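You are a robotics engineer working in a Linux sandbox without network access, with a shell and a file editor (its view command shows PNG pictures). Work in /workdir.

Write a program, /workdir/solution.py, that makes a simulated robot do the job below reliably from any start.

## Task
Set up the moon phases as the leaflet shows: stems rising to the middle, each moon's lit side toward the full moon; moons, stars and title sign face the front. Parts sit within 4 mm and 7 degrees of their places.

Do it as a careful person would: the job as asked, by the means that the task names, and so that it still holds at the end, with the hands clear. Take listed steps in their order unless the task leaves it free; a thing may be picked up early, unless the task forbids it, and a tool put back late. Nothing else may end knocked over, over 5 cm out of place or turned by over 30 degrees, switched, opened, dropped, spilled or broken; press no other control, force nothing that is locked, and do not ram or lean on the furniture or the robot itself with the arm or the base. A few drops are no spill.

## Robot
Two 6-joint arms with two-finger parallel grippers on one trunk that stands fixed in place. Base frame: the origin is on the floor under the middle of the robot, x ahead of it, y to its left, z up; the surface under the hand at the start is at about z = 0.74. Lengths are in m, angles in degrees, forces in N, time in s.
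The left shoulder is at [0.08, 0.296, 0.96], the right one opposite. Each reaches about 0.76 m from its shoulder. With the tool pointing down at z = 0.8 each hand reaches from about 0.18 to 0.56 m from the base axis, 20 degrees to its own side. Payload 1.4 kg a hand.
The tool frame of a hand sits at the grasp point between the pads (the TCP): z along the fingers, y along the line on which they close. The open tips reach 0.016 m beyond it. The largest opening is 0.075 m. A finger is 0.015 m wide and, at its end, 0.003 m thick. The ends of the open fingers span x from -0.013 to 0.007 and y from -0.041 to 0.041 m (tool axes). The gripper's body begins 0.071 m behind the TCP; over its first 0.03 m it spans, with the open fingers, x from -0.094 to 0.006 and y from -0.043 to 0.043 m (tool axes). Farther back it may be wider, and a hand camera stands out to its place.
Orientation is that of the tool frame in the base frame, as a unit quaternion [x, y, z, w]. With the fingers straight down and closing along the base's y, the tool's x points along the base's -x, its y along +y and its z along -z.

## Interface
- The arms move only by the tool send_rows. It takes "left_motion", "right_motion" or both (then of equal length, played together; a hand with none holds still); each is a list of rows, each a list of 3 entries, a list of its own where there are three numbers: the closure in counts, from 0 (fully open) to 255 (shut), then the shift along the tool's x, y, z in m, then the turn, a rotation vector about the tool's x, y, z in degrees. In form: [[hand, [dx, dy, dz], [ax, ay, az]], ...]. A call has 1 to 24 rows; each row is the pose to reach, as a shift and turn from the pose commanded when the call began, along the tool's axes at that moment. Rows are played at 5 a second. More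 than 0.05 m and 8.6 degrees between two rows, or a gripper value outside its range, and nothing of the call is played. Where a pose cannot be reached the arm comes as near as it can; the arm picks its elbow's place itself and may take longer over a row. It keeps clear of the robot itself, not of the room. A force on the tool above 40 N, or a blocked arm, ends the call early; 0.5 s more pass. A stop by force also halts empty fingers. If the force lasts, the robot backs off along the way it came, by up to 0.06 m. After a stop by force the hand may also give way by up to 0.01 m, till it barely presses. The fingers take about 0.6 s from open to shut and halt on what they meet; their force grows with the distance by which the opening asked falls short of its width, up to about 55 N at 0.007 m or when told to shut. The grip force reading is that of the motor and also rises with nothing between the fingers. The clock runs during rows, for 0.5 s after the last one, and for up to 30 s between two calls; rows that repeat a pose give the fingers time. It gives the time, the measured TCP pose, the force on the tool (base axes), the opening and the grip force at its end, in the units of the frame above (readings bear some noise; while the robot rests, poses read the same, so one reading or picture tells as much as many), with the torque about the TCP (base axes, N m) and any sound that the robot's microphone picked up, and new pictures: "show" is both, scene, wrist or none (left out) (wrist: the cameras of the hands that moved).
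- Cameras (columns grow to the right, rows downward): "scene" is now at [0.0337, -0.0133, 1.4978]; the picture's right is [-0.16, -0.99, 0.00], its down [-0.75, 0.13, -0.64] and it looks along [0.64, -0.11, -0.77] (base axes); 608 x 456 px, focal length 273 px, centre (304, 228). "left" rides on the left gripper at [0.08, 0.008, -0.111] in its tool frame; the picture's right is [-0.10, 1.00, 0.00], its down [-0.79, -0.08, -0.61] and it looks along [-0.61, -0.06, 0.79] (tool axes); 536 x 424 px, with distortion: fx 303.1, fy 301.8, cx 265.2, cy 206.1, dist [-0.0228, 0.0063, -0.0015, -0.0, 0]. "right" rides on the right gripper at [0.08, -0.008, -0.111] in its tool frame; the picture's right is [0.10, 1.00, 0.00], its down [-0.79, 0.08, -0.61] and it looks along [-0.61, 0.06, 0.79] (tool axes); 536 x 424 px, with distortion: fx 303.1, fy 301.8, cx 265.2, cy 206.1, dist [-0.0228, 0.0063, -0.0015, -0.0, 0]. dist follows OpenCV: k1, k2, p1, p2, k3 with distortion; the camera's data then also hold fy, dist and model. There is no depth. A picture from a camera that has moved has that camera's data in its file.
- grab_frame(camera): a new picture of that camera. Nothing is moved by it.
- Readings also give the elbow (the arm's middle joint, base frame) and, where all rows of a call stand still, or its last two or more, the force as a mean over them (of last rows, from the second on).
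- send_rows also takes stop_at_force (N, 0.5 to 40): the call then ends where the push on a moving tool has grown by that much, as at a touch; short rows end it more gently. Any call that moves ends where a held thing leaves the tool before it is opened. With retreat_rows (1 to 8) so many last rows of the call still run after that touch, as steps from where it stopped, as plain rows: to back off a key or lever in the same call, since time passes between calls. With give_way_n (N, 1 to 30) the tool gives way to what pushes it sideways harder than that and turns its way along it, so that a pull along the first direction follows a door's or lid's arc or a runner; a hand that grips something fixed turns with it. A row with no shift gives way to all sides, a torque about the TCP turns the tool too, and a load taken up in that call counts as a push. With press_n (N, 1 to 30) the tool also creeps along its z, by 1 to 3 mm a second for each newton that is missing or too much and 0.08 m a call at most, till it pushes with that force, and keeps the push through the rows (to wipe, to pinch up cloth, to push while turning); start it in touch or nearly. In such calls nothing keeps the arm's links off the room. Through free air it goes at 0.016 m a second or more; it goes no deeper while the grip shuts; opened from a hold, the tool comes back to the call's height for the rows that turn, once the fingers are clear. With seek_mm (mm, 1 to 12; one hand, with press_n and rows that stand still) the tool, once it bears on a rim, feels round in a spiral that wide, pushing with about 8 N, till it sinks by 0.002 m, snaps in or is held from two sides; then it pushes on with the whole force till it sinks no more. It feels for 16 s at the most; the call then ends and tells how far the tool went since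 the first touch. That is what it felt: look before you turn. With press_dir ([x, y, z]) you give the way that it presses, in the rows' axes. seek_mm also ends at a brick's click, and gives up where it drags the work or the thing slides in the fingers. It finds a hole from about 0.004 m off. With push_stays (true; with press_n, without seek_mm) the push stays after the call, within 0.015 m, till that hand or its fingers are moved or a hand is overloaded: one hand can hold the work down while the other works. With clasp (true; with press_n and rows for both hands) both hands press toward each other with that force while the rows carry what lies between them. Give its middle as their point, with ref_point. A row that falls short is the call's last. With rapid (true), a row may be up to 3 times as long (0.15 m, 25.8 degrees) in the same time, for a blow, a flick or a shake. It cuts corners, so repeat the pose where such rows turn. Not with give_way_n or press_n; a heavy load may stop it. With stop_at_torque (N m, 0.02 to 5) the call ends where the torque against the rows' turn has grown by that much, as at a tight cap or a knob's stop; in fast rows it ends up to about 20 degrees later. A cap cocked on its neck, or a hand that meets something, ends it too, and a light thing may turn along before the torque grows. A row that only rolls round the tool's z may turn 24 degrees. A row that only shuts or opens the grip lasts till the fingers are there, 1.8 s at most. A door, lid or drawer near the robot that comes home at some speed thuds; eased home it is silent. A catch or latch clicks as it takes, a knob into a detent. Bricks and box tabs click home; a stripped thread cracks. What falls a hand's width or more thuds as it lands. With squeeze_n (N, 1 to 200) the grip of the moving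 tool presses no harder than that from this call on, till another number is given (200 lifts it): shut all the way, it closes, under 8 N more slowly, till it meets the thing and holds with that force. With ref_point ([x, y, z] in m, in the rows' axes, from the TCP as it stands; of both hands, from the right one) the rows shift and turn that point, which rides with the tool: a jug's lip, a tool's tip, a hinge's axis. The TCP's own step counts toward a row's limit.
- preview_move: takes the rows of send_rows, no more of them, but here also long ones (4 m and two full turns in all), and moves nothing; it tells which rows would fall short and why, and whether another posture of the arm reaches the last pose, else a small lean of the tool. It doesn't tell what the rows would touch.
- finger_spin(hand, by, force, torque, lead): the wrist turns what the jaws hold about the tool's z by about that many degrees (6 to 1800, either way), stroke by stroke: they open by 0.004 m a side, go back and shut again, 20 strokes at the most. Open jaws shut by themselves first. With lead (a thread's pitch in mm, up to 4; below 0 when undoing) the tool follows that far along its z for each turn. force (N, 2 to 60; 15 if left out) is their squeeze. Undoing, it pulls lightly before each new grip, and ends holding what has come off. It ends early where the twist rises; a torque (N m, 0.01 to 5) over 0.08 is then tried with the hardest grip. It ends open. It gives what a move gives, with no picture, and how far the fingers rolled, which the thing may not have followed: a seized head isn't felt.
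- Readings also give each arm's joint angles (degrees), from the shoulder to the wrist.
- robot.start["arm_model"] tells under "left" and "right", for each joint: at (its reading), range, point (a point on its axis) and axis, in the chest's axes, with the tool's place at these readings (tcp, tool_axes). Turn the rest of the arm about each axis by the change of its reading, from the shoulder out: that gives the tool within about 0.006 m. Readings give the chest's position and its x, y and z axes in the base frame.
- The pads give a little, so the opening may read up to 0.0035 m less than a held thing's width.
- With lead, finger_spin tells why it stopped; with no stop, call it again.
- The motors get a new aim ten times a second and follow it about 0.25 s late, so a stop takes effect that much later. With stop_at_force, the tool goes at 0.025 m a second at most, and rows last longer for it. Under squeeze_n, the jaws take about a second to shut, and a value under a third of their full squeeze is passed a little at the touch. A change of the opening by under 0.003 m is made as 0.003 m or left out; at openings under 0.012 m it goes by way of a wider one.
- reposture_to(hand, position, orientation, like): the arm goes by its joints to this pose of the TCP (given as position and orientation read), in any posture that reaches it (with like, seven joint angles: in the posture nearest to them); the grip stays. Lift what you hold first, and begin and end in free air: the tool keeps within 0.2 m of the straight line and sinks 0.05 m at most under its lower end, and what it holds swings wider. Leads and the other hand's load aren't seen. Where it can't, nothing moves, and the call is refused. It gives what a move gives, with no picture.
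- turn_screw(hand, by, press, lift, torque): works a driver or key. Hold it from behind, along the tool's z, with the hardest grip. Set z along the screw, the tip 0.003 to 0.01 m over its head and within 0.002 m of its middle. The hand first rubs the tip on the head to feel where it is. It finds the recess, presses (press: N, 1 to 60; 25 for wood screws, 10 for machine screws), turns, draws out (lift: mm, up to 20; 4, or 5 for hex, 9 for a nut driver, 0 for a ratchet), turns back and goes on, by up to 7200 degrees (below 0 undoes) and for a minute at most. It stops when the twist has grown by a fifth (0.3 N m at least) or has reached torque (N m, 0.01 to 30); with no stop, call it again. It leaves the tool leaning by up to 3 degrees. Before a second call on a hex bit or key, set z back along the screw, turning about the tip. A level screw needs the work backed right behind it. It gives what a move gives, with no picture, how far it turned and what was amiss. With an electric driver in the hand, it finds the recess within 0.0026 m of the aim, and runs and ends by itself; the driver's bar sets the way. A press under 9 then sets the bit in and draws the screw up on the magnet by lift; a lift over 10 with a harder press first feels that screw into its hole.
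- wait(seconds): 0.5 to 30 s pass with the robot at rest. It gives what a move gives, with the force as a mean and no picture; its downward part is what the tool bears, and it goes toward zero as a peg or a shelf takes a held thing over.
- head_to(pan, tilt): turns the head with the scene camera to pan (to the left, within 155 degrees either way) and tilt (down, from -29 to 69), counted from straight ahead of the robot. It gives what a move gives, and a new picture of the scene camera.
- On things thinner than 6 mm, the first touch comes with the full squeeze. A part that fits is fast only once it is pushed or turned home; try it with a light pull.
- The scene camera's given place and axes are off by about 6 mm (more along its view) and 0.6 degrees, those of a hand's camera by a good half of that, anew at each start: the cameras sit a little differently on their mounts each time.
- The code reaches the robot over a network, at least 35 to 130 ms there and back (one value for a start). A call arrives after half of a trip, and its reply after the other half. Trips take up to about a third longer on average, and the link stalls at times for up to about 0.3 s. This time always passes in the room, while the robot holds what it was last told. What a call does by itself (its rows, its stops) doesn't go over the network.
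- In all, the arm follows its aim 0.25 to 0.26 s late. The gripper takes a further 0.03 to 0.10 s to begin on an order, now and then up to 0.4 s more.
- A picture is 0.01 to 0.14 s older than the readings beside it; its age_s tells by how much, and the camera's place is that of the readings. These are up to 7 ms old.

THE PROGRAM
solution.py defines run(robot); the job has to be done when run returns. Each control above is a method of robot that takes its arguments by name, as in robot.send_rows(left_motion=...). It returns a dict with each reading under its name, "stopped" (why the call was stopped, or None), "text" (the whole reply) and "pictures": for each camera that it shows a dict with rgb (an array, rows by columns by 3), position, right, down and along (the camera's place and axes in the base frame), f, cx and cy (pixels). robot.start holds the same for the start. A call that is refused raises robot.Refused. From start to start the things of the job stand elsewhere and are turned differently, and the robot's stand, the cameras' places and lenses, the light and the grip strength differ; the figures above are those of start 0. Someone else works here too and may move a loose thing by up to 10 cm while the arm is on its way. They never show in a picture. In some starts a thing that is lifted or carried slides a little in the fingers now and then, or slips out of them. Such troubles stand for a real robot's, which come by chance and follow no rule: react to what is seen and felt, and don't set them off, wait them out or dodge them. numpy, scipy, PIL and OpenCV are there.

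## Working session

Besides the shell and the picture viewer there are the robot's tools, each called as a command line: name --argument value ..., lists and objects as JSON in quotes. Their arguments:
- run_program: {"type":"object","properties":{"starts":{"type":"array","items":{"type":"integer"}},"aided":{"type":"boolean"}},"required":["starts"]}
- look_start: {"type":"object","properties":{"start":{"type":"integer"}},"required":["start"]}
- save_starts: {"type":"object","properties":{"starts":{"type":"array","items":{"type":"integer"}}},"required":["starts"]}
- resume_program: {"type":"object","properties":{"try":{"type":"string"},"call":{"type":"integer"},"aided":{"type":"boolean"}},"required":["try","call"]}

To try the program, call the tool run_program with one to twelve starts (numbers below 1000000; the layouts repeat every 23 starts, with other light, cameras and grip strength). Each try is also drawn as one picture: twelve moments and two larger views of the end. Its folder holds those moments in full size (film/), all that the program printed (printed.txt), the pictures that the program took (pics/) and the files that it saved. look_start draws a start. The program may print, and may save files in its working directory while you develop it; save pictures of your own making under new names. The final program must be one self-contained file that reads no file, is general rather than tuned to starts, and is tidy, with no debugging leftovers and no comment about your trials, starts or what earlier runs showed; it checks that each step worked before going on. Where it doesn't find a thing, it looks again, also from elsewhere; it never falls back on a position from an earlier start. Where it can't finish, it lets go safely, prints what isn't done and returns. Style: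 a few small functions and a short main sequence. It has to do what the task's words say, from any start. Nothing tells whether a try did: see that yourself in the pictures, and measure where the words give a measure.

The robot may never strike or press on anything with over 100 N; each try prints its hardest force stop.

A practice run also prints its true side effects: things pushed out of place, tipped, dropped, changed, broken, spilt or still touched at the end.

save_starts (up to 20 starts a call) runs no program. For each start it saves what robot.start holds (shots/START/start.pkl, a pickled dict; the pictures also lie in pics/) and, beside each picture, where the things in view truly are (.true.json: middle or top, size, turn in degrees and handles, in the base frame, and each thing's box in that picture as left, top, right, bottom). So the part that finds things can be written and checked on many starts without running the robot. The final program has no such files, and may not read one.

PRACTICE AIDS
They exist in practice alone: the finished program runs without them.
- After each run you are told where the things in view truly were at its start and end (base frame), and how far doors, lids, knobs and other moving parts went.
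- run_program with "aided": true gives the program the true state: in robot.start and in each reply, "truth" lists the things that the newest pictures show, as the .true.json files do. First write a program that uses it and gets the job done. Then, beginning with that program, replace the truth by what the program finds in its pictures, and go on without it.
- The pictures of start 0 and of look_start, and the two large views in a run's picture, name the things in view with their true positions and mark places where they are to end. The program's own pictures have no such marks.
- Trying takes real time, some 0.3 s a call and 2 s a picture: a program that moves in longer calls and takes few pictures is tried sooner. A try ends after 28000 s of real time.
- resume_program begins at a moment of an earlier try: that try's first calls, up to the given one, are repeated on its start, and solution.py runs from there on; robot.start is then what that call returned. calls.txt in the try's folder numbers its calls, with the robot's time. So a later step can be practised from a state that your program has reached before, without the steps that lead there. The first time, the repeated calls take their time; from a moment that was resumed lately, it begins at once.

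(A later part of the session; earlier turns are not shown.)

```bash
cd /workdir && wc -l src/*.py dev/*.py && cat src/a_geom.py src/b_vision.py
```

```text
   175 src/a_geom.py
   204 src/b_vision.py
   193 src/c_things.py
    94 src/d_survey.py
    83 src/d_tmoons.py
   199 src/e_arm.py
   100 src/f_plan.py
    69 src/f_route.py
   377 src/g_steps.py
    29 dev/base.py
     8 dev/data.py
     5 dev/dv.py
     4 dev/ed.py
    20 dev/fing.py
   104 dev/hooks.py
    17 dev/k2.py
    31 dev/kin.py
    12 dev/lib.py
    12 dev/mont.py
    21 dev/rp.py
    11 dev/sol_resume_moons.py
     3 dev/sol_whole.py
    17 dev/t1.py
    11 dev/t10.py
    30 dev/t11.py
    18 dev/t12.py
    32 dev/t13.py
    13 dev/t14.py
    12 dev/t15.py
    15 dev/t16.py
     7 dev/t17.py
    17 dev/t18.py
    34 dev/t2.py
    23 dev/t3.py
    26 dev/t4.py
     9 dev/t5.py
    10 dev/t6.py
    13 dev/t7.py
    15 dev/t8.py
     7 dev/t9.py
    16 dev/top.py
     6 dev/truth.py
   118 dev/vis.py
    11 dev/vw.py
  2231 total
"""Sets up the moon-phase display: stems, moons, stars and title sign, in the order of the leaflet.

The head camera gives a map of the table. The hand cameras give exact poses by fitting edge models of the
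things to their pictures. Every grip and every insertion is looked at, corrected and checked.
Poses are 4x4 matrices; a part's origin is its foot, z runs up, x along its width and -y to its front.
"""
import itertools
from contextlib import suppress

import cv2
import numpy as np
from numpy.linalg import inv, norm
from scipy.optimize import linear_sum_assignment
from scipy.sparse import coo_matrix
from scipy.sparse.csgraph import dijkstra
from scipy.spatial import ConvexHull
from scipy.spatial.transform import Rotation

TABLE = 0.74
OPEN = 0.075
SPARE = 0.008


class Setback(Exception):
    """A step did not work out; the caller may look again and retry."""


# ---------------------------------------------------------------- poses

def shift(x=0.0, y=0.0, z=0.0):
    T = np.eye(4)
    T[:3, 3] = x, y, z
    return T


def turn(axis, degrees):
    i, j = {"x": (1, 2), "y": (2, 0), "z": (0, 1)}[axis]
    c, s = np.cos(np.radians(degrees)), np.sin(np.radians(degrees))
    T = np.eye(4)
    T[i, i], T[i, j], T[j, i], T[j, j] = c, -s, s, c
    return T


def pose(rotation, position):
    T = shift(*position)
    T[:3, :3] = rotation.as_matrix()
    return T


def upright(x, y, z, yaw):
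    return shift(x, y, z) @ turn("z", yaw)


def hand(yaw, tilt):
    """Fingers down, then tilted forward, away from the camera, toward the heading yaw."""
    return turn("z", yaw) @ turn("y", 180 - tilt)


def put(T, points):
    return np.asarray(points) @ T[:3, :3].T + T[:3, 3]


def nudge(step):
    T = shift(*step[:3])
    T[:3, :3] = cv2.Rodrigues(np.array(step[3:], float))[0]
    return T


def between(A, B):
    """Shift and rotation vector that lead from A to B, in the axes of A."""
    D = inv(A) @ B
    return np.r_[D[:3, 3], Rotation.from_matrix(D[:3, :3]).as_rotvec()]


def yaw_of(T):
    return np.degrees(np.arctan2(T[1, 0], T[0, 0]))


def lean_of(T):
    return np.degrees(np.arccos(np.clip(T[2, 2], -1, 1)))


def wrap(degrees, period=360):
    return (degrees + period / 2) % period - period / 2


def lattice(*axes):
    return np.stack(np.meshgrid(*axes, indexing="ij"), -1).reshape(-1, len(axes))


def span(low, high, step):
    return np.linspace(low, high, int(np.ceil(abs(high - low) / step - 1e-6)) + 1)


# ---------------------------------------------------------------- arm and gripper

JOINT_LOW = np.array([-145, -88, 14, -88, -88, -118])
JOINT_HIGH = np.array([145, 118, 165, 88, 88, 118])


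def tool_pose(side, q):
    """Forward kinematics; side is 1 for the left arm and -1 for the right one."""
    return (shift(0.06, 0.3 * side, 0.96) @ turn("z", q[0]) @ shift(0.02) @ turn("y", q[1])
            @ shift(z=0.264) @ turn("y", q[2]) @ shift(-0.06, 0, 0.245) @ turn("y", q[3])
            @ shift(z=0.074) @ turn("x", q[4]) @ turn("z", q[5]) @ shift(0.044, 0, 0.1662))


def joints(side, T):
    """Inverse kinematics, elbow up, for one pose or a stack of them."""
    R = T[..., :3, :3]
    wrist = T[..., :3, 3] - R @ [0.044, 0, 0.1662] - [0.06, 0.3 * side, 0.96]
    heading = np.arctan2(wrist[..., 1], wrist[..., 0])
    c, s, z = np.cos(heading), np.sin(heading), R[..., 2]
    pitch = np.arctan2(z[..., 0] * c + z[..., 1] * s, z[..., 2]) % (2 * np.pi)
    swing = np.arcsin(np.clip(z[..., 0] * s - z[..., 1] * c, -1, 1))
    axis = np.stack([np.cos(pitch) * c, np.cos(pitch) * s, -np.sin(pitch)], -1)
    roll = np.arctan2(-(R[..., 1] * axis).sum(-1), (R[..., 0] * axis).sum(-1))
    out = np.hypot(wrist[..., 0], wrist[..., 1]) - 0.02 - 0.074 * np.sin(pitch)
    high = wrist[..., 2] - 0.074 * np.cos(pitch)
    upper, fore = 0.264, np.hypot(0.245, 0.06)
    bend = np.arccos(np.clip((out ** 2 + high ** 2 - upper ** 2 - fore ** 2) / (2 * upper * fore), -1, 1))
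    shoulder = np.arctan2(out, high) - np.arctan2(fore * np.sin(bend), upper + fore * np.cos(bend))
    elbow = bend + np.arctan2(0.06, 0.245)
    return np.degrees(np.stack([heading, shoulder, elbow, pitch - shoulder - elbow, swing, roll], -1))


def ease(side, T):
    """Degrees to the nearest joint limit; the stretched elbow counts as a wide limit."""
    q = joints(side, T)
    return np.minimum(np.minimum(q - JOINT_LOW, JOINT_HIGH - q).min(-1), (q[..., 2] - 30) / 2)


def prism(outline):
    """Corners of a finger piece, from (x, z, thickness) in mm."""
    return np.array([(x, y, z) for x, z, thick in outline for y in (0, thick)]) / 1000


FINGER = [prism([(7, 16, 3), (-4, 16, 3), (-33, -16, 8), (7, -16, 8)]),
          prism([(7, -16, 8), (-33, -16, 8), (-56, -40, 14), (7, -55, 25), (7, -71, 25), (-56, -71, 25)]),
          prism([(-56, -40, 14), (-94, -56, 14), (-94, -71, 14), (-56, -71, 25)])]
FINGER_OUTLINE = np.array([[(-6, -0.3, 13), (-36, 1.3, -19)], [(7, 2.4, 13), (7, 7.2, -14)],
                           [(7, 9.4, -19), (7, 19.9, -44)], [(7, 0.6, 13.1), (7, 2, 13.1)]]) / 1000
BODY = [lattice((-0.094, 0.006), (-0.043, 0.043), (-0.101, -0.071)),
        lattice((-0.094, 0.006), (-0.05, 0.05), (-0.26, -0.101)),
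        lattice((0.064, 0.106), (-0.024, 0.024), (-0.14, -0.1)),
        lattice((0.0, 0.08), (-0.02, 0.02), (-0.15, -0.115))]


def faces_of(corners):
    return np.unique(ConvexHull(corners).equations.round(6), axis=0)


FINGER_FACES, BODY_FACES = [faces_of(piece) for piece in FINGER], [faces_of(piece) for piece in BODY]
BODY_POINTS = np.vstack([lattice(*[span(a, b, 0.025) for a, b in zip(piece[0], piece[-1])]) for piece in BODY])


def finger_corners(gap):
    return [(piece + [0, gap / 2, 0]) * [1, sign, 1] for piece in FINGER for sign in (1, -1)]


def clearance(T, gap, cloud, load=None):
    """Distance from the gripper at T, and from the corners of its load, to the table and to a point cloud."""
    corners = np.vstack(finger_corners(gap) + BODY + ([] if load is None else [load]))
    room = min(put(T, corners)[:, 2].min() - TABLE, 0.05)
    P = put(inv(T), cloud)
    P = P[((P > corners.min(0) - 0.05) & (P < corners.max(0) + 0.05)).all(1)]
    if not len(P):
        return room
    folded = np.c_[P[:, 0], abs(P[:, 1]) - gap / 2, P[:, 2]]
    for points, solids in ((folded, FINGER_FACES), (P, BODY_FACES)):
        for faces in solids:
            room = min(room, (points @ faces[:, :3].T + faces[:, 3]).max(1).min())
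    if load is not None:
        room = min(room, norm(P[:, None] - load[None], axis=2).min())
    return room


# ---------------------------------------------------------------- pictures and edge models

class Shot:
    """A picture with its camera's pose; free marks the pixels that nothing known hides."""

    def __init__(self, picture):
        axes = np.c_[picture["right"], picture["down"], picture["along"]]
        self.camera = pose(Rotation.from_matrix(axes), picture["position"])
        self.focal = np.array([picture["f"], picture.get("fy", picture["f"])])
        self.centre = np.array([picture["cx"], picture["cy"]])
        self.lens = picture.get("dist", np.zeros(5))
        self.rgb = cv2.GaussianBlur(picture["rgb"].astype(np.float32), (0, 0), 0.7)
        self.free = np.pad(np.ones(np.array(self.rgb.shape[:2]) - 6, np.uint8), 3)

    def pixels(self, T, points):
        X = put(inv(self.camera) @ T, points)
        u = X[..., :2] / np.maximum(X[..., 2:], 0.01)
        x, y, r = u[..., :1], u[..., 1:], np.minimum((u * u).sum(-1, keepdims=True), 4)
        k1, k2, p1, p2 = self.lens[:4]
        skew = np.concatenate([2 * p1 * x * y + p2 * (r + 2 * x * x), p1 * (r + 2 * y * y) + 2 * p2 * x * y], -1)
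        return np.clip((u * (1 + k1 * r + k2 * r * r) + skew) * self.focal + self.centre, -5000, 5000)

    def eye(self, T):
        return (inv(T) @ self.camera)[:3, 3]

    def without(self, T, solids):
        """The same picture with the outlines of convex solids hidden."""
        other = object.__new__(Shot)
        other.__dict__.update(self.__dict__, free=self.free.copy())
        for solid in solids:
            if put(inv(self.camera) @ T, solid)[:, 2].min() < 0.005:
                continue
            outline = cv2.convexHull(self.pixels(T, solid).round().astype(np.int32))
            cv2.fillConvexPoly(other.free, outline, 0)
            cv2.polylines(other.free, [outline], True, 0, 6)
        return other


def sample(image, pixels):
    rows = pixels.astype(np.float32).reshape(len(pixels), -1, 2)
    return cv2.remap(image, rows, None, cv2.INTER_LINEAR).reshape(pixels.shape[:-1] + image.shape[2:])


def tones(rgb):
    """Lightness and two colour ratios that do not change with shade: green to red and blue to green."""
    log = np.log(rgb + 8)
    return np.stack([log.mean(-1), log[..., 1] - log[..., 0], log[..., 2] - log[..., 1]], -1)


def line(a, b, step=0.003):
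    """Edge points, each a position and a direction."""
    a, b = np.array(a, float), np.array(b, float)
    count = max(2, round(norm(b - a) / step))
    return np.c_[a + np.outer((np.arange(count) + 0.5) / count, b - a), np.tile((b - a) / norm(b - a), (count, 1))]


def arc(centre, radius, degrees, u=(1, 0, 0), v=(0, 1, 0)):
    c, s = np.cos(np.radians(degrees))[:, None], np.sin(np.radians(degrees))[:, None]
    return np.c_[centre + radius * (c * u + s * v), c * v - s * u]


def hole(x, y, z, radius):
    return arc(np.array([x, y, z]), radius, np.arange(0, 360, 30))


def box(eye, size, step=0.005):
    """The visible edges of a box that stands on z = 0."""
    x, y, z = size[0] / 2, size[1] / 2, size[2]
    corners, faces = [(-x, -y), (x, -y), (x, y), (-x, y)], [eye[1] < -y, eye[0] > x, eye[1] > y, eye[0] < -x]
    edges = []
    for i in range(4):
        a, b = corners[i], corners[(i + 1) % 4]
        edges.append(line([*a, z], [*b, z], step))
        if faces[i]:
            edges.append(line([*a, 0], [*b, 0], step))
        if faces[i] or faces[i - 1]:
            edges.append(line([*a, 0], [*a, z], step))
    return np.vstack(edges)


def rod(eye, radius, low, high, foot=False, top=False, step=0.003):
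    """The outline of a cylinder round z."""
    near = np.r_[eye[:2], 0] / norm(eye[:2])
    across, k = np.cross([0, 0, 1], near), min(radius / norm(eye[:2]), 1)
    sides = [radius * (k * near + sign * np.sqrt(1 - k * k) * across) for sign in (1, -1)]
    edges = [line(side + [0, 0, low], side + [0, 0, high], step) for side in sides]
    if foot:
        edges.append(arc(np.array([0, 0, low]), radius, span(-50, 50, 20), near, across))
    if top:
        edges.append(arc(np.array([0, 0, high]), radius, span(-50, 50, 20), -near, across))
    return np.vstack(edges)


def moved(T, edges):
    return np.c_[put(T, edges[:, :3]), edges[:, 3:] @ T[:3, :3].T]


def in_sight(points, eye, solids):
    """Which points have no solid, given as its pose and its faces, in their line of sight."""
    keep = np.ones(len(points), bool)
    for T, faces in solids:
        normals = faces[:, :3] @ T[:3, :3].T
        start = normals @ (eye - T[:3, 3]) + faces[:, 3]
        rate = (points - eye) @ normals.T + 1e-12
        cross = -start / rate
        keep &= np.where(rate < 0, cross, 0).max(1) > np.where(rate > 0, cross, 1).min(1).clip(max=0.995)
    return keep


def unhidden(edges, eye, solids):
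    keep = in_sight(edges[:, :3], eye, solids)
    return edges[keep] if keep.any() else edges[:1]


def edge_pixels(shot, T, edges):
    at = shot.pixels(T, edges[:, :3])
    along = shot.pixels(T, edges[:, :3] + 1e-4 * edges[:, 3:]) - at
    along /= norm(along, axis=1, keepdims=True) + 1e-12
    return at, along, np.c_[-along[:, 1], along[:, 0]]


def find_edges(shot, T, edges, reach):
    """For each model point the picture's edge next to it: its pixel, normal and weight, and what is in view."""
    at, along, across = edge_pixels(shot, T, edges)
    offsets = span(-reach - 1.5, reach + 1.5, 0.5)
    strip = at[:, None] + offsets[:, None] * across[:, None]
    profile = sum(sample(shot.rgb, strip + k * along[:, None]) for k in (-1.2, 0, 1.2)) / 3
    slope = norm((profile[:, 4:] - profile[:, :-4]) / (profile.mean(1, keepdims=True) + 12), axis=2) / 2
    offsets, middle = offsets[3:-3], slope[:, 1:-1]
    peaks = (middle >= slope[:, :-2]) & (middle > slope[:, 2:])
    merit = peaks * np.minimum(middle, 0.25) * np.exp(-(offsets / reach) ** 2)
    rows, best = np.arange(len(edges)), merit.argmax(1)
    a, b, c = (slope[rows, best + k] for k in range(3))
    offset = offsets[best] + np.clip(0.25 * (a - c) / np.minimum(a - 2 * b + c, -1e-9), -0.5, 0.5)
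    in_view = sample(shot.free, at[:, None])[:, 0] > 0
    weight = in_view * (merit.max(1) > 0) * np.clip((b - 0.025) / 0.06, 0, 1)
    return at + offset[:, None] * across, across, weight, in_view


def adjust(terms, spread, x, expected=0, reaches=(8, 5, 3, 2, 2)):
    """Refines shifts and turns x, off by about spread (m and degrees), till edge models lie on their pictures.

    A term is a picture, a model and the model's pose as a function of x. Also gives, for each term, how many
    of its points lie on edges and how many are in view.
    """
    stiffness = np.diag(2 / (spread * np.resize(np.repeat([1, np.pi / 180], 3), len(x))) ** 2)
    for reach in reaches:
        edges = [model(shot.eye(placed(x))) for shot, model, placed in terms]
        found = [find_edges(shot, placed(x), e, reach) for (shot, _, placed), e in zip(terms, edges)]
        weight = np.concatenate([f[2] for f in found])

        def misses(y):
            return [((shot.pixels(placed(y), e[:, :3]) - f[0]) * f[1]).sum(1)
                    for (shot, _, placed), e, f in zip(terms, edges, found)]
        miss = np.concatenate(misses(x))
        J = np.stack([np.concatenate(misses(x + step)) - miss for step in np.eye(len(x)) * 1e-5], 1) / 1e-5
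        for _ in range(4):
            w = weight / (1 + (miss / (0.4 * reach)) ** 2) ** 2
            step = -np.linalg.solve(J.T @ (J * w[:, None]) + stiffness, J.T @ (w * miss) + stiffness @ (x - expected))
            x, miss = x + step, miss + J @ step
    return x, np.array([((f[2] * (abs(miss) < 1)).sum(), f[3].sum()) for f, miss in zip(found, misses(x))])


def share(tally):
    return tally[..., 0] / np.maximum(tally[..., 1], 16)


def fit(views, model, T, spread, reaches=(8, 5, 3, 2, 2), start=None):
    """Refines the pose T of a model in some pictures; also gives the share of it that lies on edges."""
    terms = [(shot, model, lambda x: T @ nudge(x)) for shot in views]
    x, tally = adjust(terms, spread, between(T, T if start is None else start), 0, reaches)
    return T @ nudge(x), share(tally.sum(0))


def sweep(shot, model, T, reach, turns=(0,), zooms=(1,)):
    """Slides the model over the picture, up to reach pixels; gives the best pose for each turn and zoom."""
    log = np.log(cv2.GaussianBlur(shot.rgb, (0, 0), 1.0) + 12)
    gx, gy = cv2.Sobel(log, -1, 1, 0) / 8, cv2.Sobel(log, -1, 0, 1) / 8
    maps = np.stack([norm(gx * np.cos(a) + gy * np.sin(a), axis=2) for a in np.arange(8) * np.pi / 8])
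    maps = np.clip(maps - 0.7 * np.roll(maps, 4, 0), 0, 0.07) / 0.07 - 0.3
    maps = np.stack([cv2.dilate(m, np.ones((3, 3))) for m in maps]) * shot.free
    maps = np.pad(maps, [(0, 0)] + [(2 * reach, 2 * reach)] * 2)
    edges, size, results = model(shot.eye(T)), 2 * reach + 1, []
    for angle, zoom in itertools.product(turns, zooms):
        M = turn("z", angle) @ inv(shot.camera) @ T
        M[:3, 3] /= zoom
        at, _, across = edge_pixels(shot, shot.camera @ M, edges)
        bins = (np.arctan2(across[:, 1], across[:, 0]) * 8 / np.pi).round().astype(int) % 8
        at = at.round().astype(int) + reach
        inside = ((at >= 0) & (at < np.array(shot.free.shape[::-1]) + 2 * reach)).all(1)
        if inside.any():
            votes = sum(maps[k, v:v + size, u:u + size] for k, (u, v) in zip(bins[inside], at[inside]))
            slide = np.array(np.unravel_index(votes.argmax(), votes.shape))[::-1] - reach
            M[:2, 3] += slide / shot.focal * np.median(put(M, edges[inside, :3])[:, 2])
            results.append((votes.max(), shot.camera @ M))
    return [M for _, M in sorted(results, key=lambda r: -r[0])]


def search(shot, model, T, spread, reach, turns=(0,), zooms=(1,)):
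    """The best of the fits that start from the best results of a sweep."""
    starts = sweep(shot, model, T, reach, turns, zooms)[:4]
    return max([fit([shot], model, T, spread, start=start) for start in [T] + starts], key=lambda f: f[1])
```

```bash
cd /workdir && cat src/c_things.py src/d_survey.py src/d_tmoons.py
```

```text
# ---------------------------------------------------------------- the things of the kit

class Thing:
    """Something that stands on the table, rests on another thing or rides in a hand."""
    lean = 0

    def __init__(self, name):
        self.name, self.on, self.local, self.stem = name, None, None, None

    @property
    def pose(self):
        return self.local if self.on is None else self.on.pose @ self.local

    @property
    def known(self):
        return self.local is not None and getattr(self.on, "known", True)


class Board(Thing):
    """The stand, a rack or the slotted block; marks are the edges of its holes and slots."""

    def __init__(self, name, size, marks=()):
        super().__init__(name)
        self.size, self.marks = size, list(marks)
        self.points = lattice(*[span(-s / 2, s / 2, 0.008) for s in size[:2]], size[2:])

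    def edges(self, eye):
        return np.vstack([box(eye, self.size)] + self.marks)


def cylinder(radius, low, high):
    return np.vstack([hole(0, 0, z, radius)[:, :3] for z in (low, high)])


def grips(width, heights, yaws, tilts, offsets=(0,)):
    """Ways to hold a part 10 mm behind the fingertips: the tool's pose in the part's frame, and the width."""
    return [(shift(x, 0, z) @ hand(yaw, tilt) @ shift(z=-0.006), width)
            for x, z, yaw, tilt in itertools.product(offsets, heights, yaws, tilts)]


class Stem(Thing):
    period, depth, play = 0, 0.018, [0.0003, 0.0003, 0.0003, 2, 2, 0.01]

    def __init__(self, length):
        super().__init__(f"{length * 1000:.0f} mm stem")
        self.length = length
        self.points = lattice((-0.003, 0.003), (-0.003, 0.003), span(0, length, 0.005))
        self.solids = [cylinder(0.004, 0, length)]
        self.cores = [faces_of(cylinder(0.0032, 0.001, length - 0.001))]
        heights = [z for z in (length - 0.012, length - 0.028, length - 0.044) if z > 0.035]
        self.grips = grips(0.008, heights, [0], range(15, 61, 5))

    def edges(self, eye, low=0.0):
        return rod(eye, 0.004, low, self.length, foot=low == 0, top=True)


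class Star(Thing):
    period, depth, middle, play = 180, 0.018, 0.040, [0.0003, 0.0003, 0.0003, 2, 2, 5]

    def __init__(self):
        super().__init__("star")
        angles, radii = np.radians(90 + 36 * np.arange(10)), np.tile([0.0158, 0.007], 5)
        self.outline = np.c_[radii * np.cos(angles), np.zeros(10), self.middle + radii * np.sin(angles)]
        self.solids = [np.vstack([self.outline + [0, y, 0] for y in (-0.004, 0.004)]),
                       cylinder(0.004, 0, 0.03)]
        self.cores = [faces_of(np.vstack([self.outline[np.array([1, 3, 5, 7, 9, tip])] * 0.9 + [0, y, self.middle / 10]
                                          for y in (-0.0035, 0.0035)])) for tip in range(0, 10, 2)]
        self.cores.append(faces_of(cylinder(0.0032, 0.001, 0.03)))
        self.points = np.vstack([self.solids[0], lattice((-0.003, 0.003), (-0.003, 0.003), span(0, 0.03, 0.005))])
        self.grips = grips(0.008, [self.middle + 0.002, self.middle + 0.007], (0, 180), range(0, 56, 5))

    def edges(self, eye, low=0.0):
        near = np.array([0, 0.004 * np.sign(eye[1]), 0])
        edges = [rod(eye, 0.004, low, 0.029, foot=low == 0)]
        after = np.roll(self.outline, -1, 0)
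        facing = (np.cross([0, 1, 0], after - self.outline) * (eye - after)).sum(1) > 0
        for i, (a, b) in enumerate(zip(self.outline, after)):
            edges.append(line(a + near, b + near, 0.002))
            if facing[i]:
                edges.append(line(a - near, b - near, 0.002))
            if facing[i] or facing[i - 1]:
                edges.append(line(a - near, a + near, 0.0015))
        edges = np.vstack(edges)
        on_pin = (abs(edges[:, 0]) < 0.004) & (abs(edges[:, 2] - 0.0325) < 0.003)
        return unhidden(edges[~on_pin], eye, [(np.eye(4), faces) for faces in self.cores])


class Moon(Thing):
    """terminator is where the lit part begins, in radii along x: -1 for the full moon."""
    depth, middle, radius, play = 0.011, 0.037, 0.022, [0.0015, 0.0015, 0.0003, 1, 1, 5]

    def __init__(self, name, terminator):
        super().__init__(name)
        self.terminator, self.period = terminator, 180 if terminator == -1 else 360
        rim = self.rim(np.arange(0, 360, 15), 0)[:, :3]
        self.solids = [np.vstack([rim + [0, y, 0] for y in (-0.0045, 0.0045)]),
                       cylinder(0.007, 0, 0.016)]
        self.cores = [faces_of(np.vstack([self.rim(np.arange(0, 360, 20), y, 0.0212)[:, :3] for y in (-0.0026, 0.0026)])),
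                      faces_of(cylinder(0.0062, 0.0005, 0.016))]
        inner = lattice(span(-0.012, 0.012, 0.008), (-0.0045, 0.0045), self.middle + span(-0.012, 0.012, 0.008))
        self.points = np.vstack(self.solids + [inner])
        self.grips = (grips(0.009, [self.middle + 0.01, self.middle + 0.017], (0, 180), range(0, 56, 5))
                      + grips(0.044, [self.middle], (90, -90), range(15, 56, 5)))

    def rim(self, degrees, y, radius=radius):
        return arc(np.array([0, y, self.middle]), radius, degrees, v=(0, 0, 1))

    def edges(self, eye, low=0.0):
        near, angles = np.sign(eye[1]), np.arange(-68, 249, 8)
        outward = np.c_[np.cos(np.radians(angles)), np.zeros(len(angles)), np.sin(np.radians(angles))]
        facing = outward @ (eye - [0, 0, self.middle]) > self.radius
        lit = (outward[:, 0] > 0) | (self.terminator == -1)
        edges = [rod(eye, 0.007, 0, 0.012, foot=True, step=0.002), self.rim(angles[facing], -0.003 * near),
                 self.rim(angles[facing == lit], 0.003 * near), self.rim(angles[lit & ~facing], 0.0045 * near, 0.0215)]
        if self.terminator > -1 and abs(eye[1]) > 0.15 * norm(eye):
            edges.append(self.rim(span(-60, 60, 10), 0.0045 * near, 0.0215) * [self.terminator, 1, 1, self.terminator, 1, 1])
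        return unhidden(np.vstack(edges), eye, [(np.eye(4), faces) for faces in self.cores])


class Sign(Thing):
    """It goes in leaning to the front, so that the gripper's body clears the moons."""
    lean = 12
    period, depth, size, play = 360, 0.008, (0.1, 0.004, 0.028), [0.001, 0.0005, 0.0003, 3, 0.2, 0.5]

    def __init__(self):
        super().__init__("title sign")
        self.points = lattice(span(-0.05, 0.05, 0.005), (-0.002, 0.002), (0, 0.014, 0.028))
        self.solids = [lattice((-0.05, 0.05), (-0.002, 0.002), (0, 0.028))]
        self.cores = [faces_of(lattice((-0.049, 0.049), (-0.0015, 0.0015), (0.001, 0.027)))]
        self.grips = grips(0.004, [0.027], (0, 180), range(0, 31, 5), (-0.02, 0, 0.02))

    def edges(self, eye, low=0.0):
        edges = box(eye, self.size, 0.003)
        return edges[edges[:, 2] >= low]


HOLE_Y, SLOT_Y, STAND_TOP = 0.010, -0.021, 0.026
STEMS = [(0.116, 0, (0, 1)), (0.094, 0.05, (1, 0)), (0.094, -0.05, (1, 1)), (0.072, 0.1, (-1, 0)),
         (0.072, -0.1, (-1, 1)), (0.05, 0.15, (0, -1)), (0.05, -0.15, (-1, -1))]
STARS = [(-0.195, (0, 0)), (0.195, (1, -1))]
MOONS = [("full moon", -1), ("gibbous moon", -0.5), ("half moon", 0), ("crescent moon", 0.5)]
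# The robot's own plate and shoulders, and the room's door beside the table.
FIXTURES = [lattice((0.11, 0.135, 0.16), span(-0.42, 0.42, 0.015), (0.8, 0.85, 0.9)),
            *[hole(0.06, y, z, 0.07)[:, :3] for y in (-0.3, 0.3) for z in span(0.92, 1.1, 0.03)],
            lattice(span(0.0, 0.24, 0.03), [-0.53], span(0.75, 1.3, 0.03))]


class Kit:
    """All things and where they are believed to be. A part's place is its goal in the stand's frame."""

    def __init__(self):
        slot = [line((-0.051, SLOT_Y + y, STAND_TOP), (0.051, SLOT_Y + y, STAND_TOP)) for y in (-0.0025, 0.0025)]
        holes = [hole(x, HOLE_Y, STAND_TOP - 0.0015, 0.0043) for x in [s[1] for s in STEMS] + [s[0] for s in STARS]]
        self.stand = Board("stand", (0.43, 0.064, STAND_TOP), slot + holes)
        self.stem_rack = Board("stem rack", (0.15, 0.185, 0.018), [
            hole(x, y - 0.0025, 0.0172, 0.0046) for x, y in lattice((-0.055, 0, 0.055), (-0.065, 0, 0.065))])
        self.moon_rack = Board("moon rack", (0.15, 0.22, 0.014))
        self.block = Board("slotted block", (0.12, 0.032, 0.014))
        self.leaflet = Thing("leaflet")
        self.boards = [self.stand, self.stem_rack, self.moon_rack, self.block]
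        self.stems, self.stars, self.moons, self.sign = [], [], [], Sign()
        for length, x, cell in STEMS:
            self.stems.append(self.racked(Stem(length), x, cell))
            moon = Moon(*MOONS[round(abs(x) / 0.05)])
            moon.stem = self.stems[-1]
            moon.place = moon.stem.place @ upright(0, 0, length - Moon.depth, 180 * (x > 0))
            self.moons.append(moon)
        self.stars = [self.racked(Star(), x, cell) for x, cell in STARS]
        self.sign.on, self.sign.local = self.block, shift(z=0.006)
        self.sign.place = shift(0, SLOT_Y, STAND_TOP - Sign.depth)
        self.parts = self.stems + self.moons + self.stars + [self.sign]

    def racked(self, part, x, cell):
        part.on, part.local = self.stem_rack, shift(0.055 * cell[0], 0.065 * cell[1] - 0.0025, 0.004)
        part.place = shift(x, HOLE_Y, STAND_TOP - part.depth)
        return part

    def model(self, board):
        """Edge model of a board with the parts that are on it."""
        parts = [p for p in self.parts if p.on is board]
        cores = [(p.local, faces) for p in parts for faces in p.cores]

        def edges(eye):
            found = [moved(p.local, p.edges(put(inv(p.local), eye), board.size[2] - p.local[2, 3] + 0.002)) for p in parts]
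            return unhidden(np.vstack([board.edges(eye)] + found), eye, cores)
        return edges

    def cloud(self, *skip):
        """Points on all that a hand must keep clear of."""
        things = [t for t in self.boards + self.parts + [self.leaflet] if t not in skip and t.known]
        return np.vstack([put(t.pose, t.points) for t in things] + FIXTURES)


# ---------------------------------------------------------------- map of the table

CELL = 0.0025
MAP_X, MAP_Y = np.arange(0.15, 0.9, CELL), np.arange(-0.7, 0.7, CELL)


def table_map(shot, height):
    """The picture as seen from straight above: its tones, less those of the bare table."""
    spots = lattice(MAP_X, MAP_Y, [TABLE + height]).reshape(len(MAP_X), len(MAP_Y), 3)
    pixels = shot.pixels(np.eye(4), spots)
    tone = tones(sample(shot.rgb, pixels))
    middle = (abs(spots[..., 0] - 0.42) < 0.22) & (abs(spots[..., 1]) < 0.4)
    return (tone - np.median(tone[middle], 0)) * sample(shot.free, pixels)[..., None]


def rectangle(likeness, size, border=0.0125):
    """The place and yaw at which a rectangle stands out best from its border, and by how much."""
    inner = np.round(np.array(size[:2]) / CELL / 2).astype(int) * 2 + 1
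    outer, best = inner + 2 * round(border / CELL), (-1, None)
    middle = np.array(likeness.shape[::-1]) / 2
    for yaw in range(-180, 0, 3):
        warp = cv2.getRotationMatrix2D(tuple(middle), -yaw, 1) + [[0, 0, 300 - middle[0]], [0, 0, 300 - middle[1]]]
        turned = cv2.warpAffine(likeness.astype(np.float32), warp, (600, 600))
        inside, whole = (cv2.boxFilter(turned, -1, tuple(box_size[::-1]), normalize=False) for box_size in (inner, outer))
        score = inside / inner.prod() - (whole - inside) / (outer.prod() - inner.prod())
        _, top, _, at = cv2.minMaxLoc(score.astype(np.float32))
        if top > best[0]:
            column, row = cv2.invertAffineTransform(warp) @ [*at, 1]
            best = top, upright(MAP_X[0] + row * CELL, MAP_Y[0] + column * CELL, TABLE, yaw)
    return best


def footprint(T, size, margin=0.0):
    local = put(inv(T), lattice(MAP_X, MAP_Y, [TABLE]))[:, :2]
    return (abs(local) < np.array(size[:2]) / 2 + margin).all(1).reshape(len(MAP_X), len(MAP_Y))


def find_leaflet(kit, tone):
    """The leaflet is the large white patch; its lower edge stands on the table and it leans back from there."""
    paper = ((tone[..., 0] > 0.05) & (tone[..., 1] > 0.17) & (tone[..., 2] > 0.2)).astype(np.uint8)
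    paper[:, abs(MAP_Y) > 0.45] = 0
    count, labels, stats, _ = cv2.connectedComponentsWithStats(paper)
    if count < 2 or stats[1:, cv2.CC_STAT_AREA].max() < 1500:
        return np.zeros(paper.shape, bool)
    rows, columns = np.nonzero(labels == 1 + stats[1:, cv2.CC_STAT_AREA].argmax())
    hull = cv2.convexHull(np.c_[columns, rows].astype(np.int32))
    corners = cv2.approxPolyDP(hull, 4, True)[:, 0]
    corners = np.c_[MAP_X[corners[:, 1]], MAP_Y[corners[:, 0]]]
    sides = [(a, b) for a, b in zip(corners, np.roll(corners, -1, 0)) if abs(a - b)[1] > max(0.2, abs(a - b)[0])]
    a, b = sorted(min(sides, key=lambda s: s[0][0] + s[1][0]), key=lambda p: -p[1])
    kit.leaflet.local = upright(*(a + b) / 2, TABLE, np.degrees(np.arctan2(*(b - a)[::-1])))
    kit.leaflet.points = put(turn("x", -20), lattice(span(-0.215, 0.215, 0.012), [0], span(0, 0.29, 0.012)))
    return cv2.dilate(cv2.fillConvexPoly(np.zeros_like(paper), hull, 1), np.ones((5, 5))) > 0


def level(T):
    return upright(T[0, 3], T[1, 3], TABLE, yaw_of(T))


def settle_board(kit, shot, board, T):
    """Fits a board both ways round; a board seen before keeps its way."""
    ways = [T, T @ turn("z", 180)]
    if board.local is not None:
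        ways = [min(ways, key=lambda M: abs(wrap(yaw_of(M) - yaw_of(board.local))))]
    elif board in (kit.block, kit.moon_rack):
        ways = [T]
    fits = [fit([shot], kit.model(board), M, [0.01, 0.01, 0.002, 0.3, 0.3, 3], (3, 2, 2)) for M in ways]
    T, quality = max(fits, key=lambda f: f[1])
    board.local = level(T)


def map_table(kit, shot):
    """Finds the leaflet and the boards in a picture of the head camera; gives those that it misses."""
    missing, taken = [], find_leaflet(kit, table_map(shot, 0))
    tone = table_map(shot, 0.016)
    light, grey, blue = tone.transpose(2, 0, 1)
    slate = np.clip((grey - 0.12) / 0.12, 0, 1) * (light < 0.2)
    brass = np.clip(-blue / 0.15, 0, 1) * (grey > 0)
    wood = np.maximum(np.clip((grey - 0.6 * np.maximum(blue, 0)) / 0.08, 0, 1) * (blue < 0.17), brass)
    wood *= ~cv2.dilate(cv2.morphologyEx((slate > 0.9).astype(np.uint8), cv2.MORPH_OPEN, np.ones((15, 15))),
                        np.ones((5, 5))).astype(bool)
    filled = cv2.morphologyEx(wood, cv2.MORPH_CLOSE, np.ones((13, 13))) / 2 + wood / 2
    left = np.clip(0.5 + MAP_Y / 0.2, 0.3, 1)
    for board, likeness in ((kit.stand, slate), (kit.moon_rack, filled * left), (kit.stem_rack, wood), (kit.block, wood)):
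        score, T = rectangle(likeness * ~taken, board.size)
        board.score = score
        if score < 0.3:
            missing.append(board)
            continue
        settle_board(kit, shot, board, T)
        taken |= footprint(board.local, board.size, 0.008)
    return missing


# ---------------------------------------------------------------- telling the moons apart

def colour_maps(shot, rack):
    """How much each pixel looks like navy (-1 to 1) and like brass (0 to 1), judged against the rack's wood."""
    tone = tones(shot.rgb)
    pixels = shot.pixels(rack.pose, rack.points)[:, None]
    tone -= np.median(sample(tone, pixels)[sample(shot.free, pixels) > 0], 0)
    blue = tone[..., 1] + tone[..., 2]
    navy, brass = np.clip((blue - tone[..., 0] / 4 - 0.32) / 0.08, -1, 1), np.clip((-blue - 0.3) / 0.2, 0, 1)
    return np.dstack([navy, brass]).astype(np.float32) * shot.free[..., None]


def moon_skin():
    """Evenly spread points on a moon's rim and faces: position, normal, and x in parts of the half chord."""
    outward = arc(np.zeros(3), 1, np.arange(-20, 201, 10), v=(0, 0, 1))[:, :3]
    rim = [np.c_[Moon.radius * outward + [0, y, 0], outward, -np.ones(len(outward)) * 2] for y in (-0.0015, 0.0015)]
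    disc = lattice(span(-0.0195, 0.0195, 0.003), [0], span(-0.018, 0.018, 0.004))
    disc = disc[norm(disc, axis=1) < 0.0205]
    chord = disc[:, 0] / np.sqrt(Moon.radius ** 2 - disc[:, 2] ** 2)
    faces = [np.c_[disc + [0, 0.004 * s, 0], np.tile([0, s, 0], (len(disc), 1)), chord] for s in (1, -1)]
    return np.vstack(rim + faces) + [0, 0, Moon.middle, 0, 0, 0, 0]


SKIN = moon_skin()


def navy_votes(views, maps, spots, yaw, skin, others=()):
    """For moons at the spots, how much navy the pictures show at each point of the skin."""
    votes, turned = 0, moved(turn("z", yaw), skin[:, :6])
    points = spots[:, None] + turned[:, :3]
    for shot, image in zip(views, maps):
        sight = shot.camera[:3, 3] - points
        weight = np.clip((sight * turned[:, 3:]).sum(2) / norm(sight, axis=2), 0, 1)
        weight *= in_sight(points.mean(0), shot.camera[:3, 3], others)
        votes += weight * sample(image[..., 0], shot.pixels(np.eye(4), points))
    return votes


def moon_spots(views, maps, spots, count):
    """The poses, among the spots and all yaws, at which rims and sockets of standing moons are seen best."""
    socket = spots[:, None] + lattice([0], [0], (0.001, 0.005, 0.009))
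    brass = sum(sample(image[..., 1], shot.pixels(np.eye(4), socket)).mean(1) for shot, image in zip(views, maps))
    likely = np.argsort(-brass)[:1200]
    spots, yaws, rim = spots[likely], np.arange(0, 180, 12), SKIN[SKIN[:, 6] < -1][::2]
    scores = np.array([4 * navy_votes(views, maps, spots, yaw, rim).mean(1) + brass[likely] for yaw in yaws])
    found = []
    for _ in range(count):
        k, i = np.unravel_index(scores.argmax(), scores.shape)
        found.append(upright(*spots[i], yaws[k]))
        scores[:, norm(spots - spots[i], axis=1) < 0.024] = -9
    return found


def phase_fits(views, maps, T, others, moons):
    """For each of the moons, the pose near T in which its dark part explains the most navy, and how much."""
    spots, yaws = T[:3, 3] + lattice(*[span(-0.006, 0.006, 0.002)] * 2, [0]), np.arange(0, 360, 10)
    votes = np.array([navy_votes(views, maps, spots, yaw, SKIN, others) for yaw in yaws])
    fits = []
    for moon in moons:
        scores = votes @ (SKIN[:, 6] < moon.terminator)
        k, i = np.unravel_index(scores.argmax(), scores.shape)
        fits.append((scores[k, i], upright(*spots[i], yaws[k])))
    return fits


def name_moons(kit, moons, views):
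    """Finds the moons that stand on their rack and tells each one's phase and lit side."""
    rack = kit.moon_rack
    maps = [colour_maps(shot, rack) for shot in views]
    spots = put(rack.pose, lattice(span(-0.075, 0.075, 0.0025), span(-0.11, 0.11, 0.0025), rack.size[2:]))
    poses = moon_spots(views, maps, spots, len(moons))
    cores = [(T, moons[0].cores[0]) for T in poses]
    fits = [phase_fits(views, maps, T, cores[:j] + cores[j + 1:], moons) for j, T in enumerate(poses)]
    merit = np.array([[score - abs(wrap(yaw_of(T) - yaw_of(kit.stand.pose @ moon.place))) / 1000
                       for moon, (score, T) in zip(moons, row)] for row in fits])
    for j, i in zip(*linear_sum_assignment(-merit)):
        moon, T = moons[i], fits[j][i][1]
        others = [(inv(T) @ M, faces) for M, faces in cores[:j] + cores[j + 1:]]
        seen, quality = fit(views, lambda eye: unhidden(moon.edges(eye), eye, others), T,
                            [0.003, 0.003, 0.001, 0.3, 0.3, 8], (5, 3, 2, 2))
        moon.on, moon.local = rack, inv(rack.pose) @ upright(*seen[:2, 3], T[2, 3], yaw_of(seen))
```

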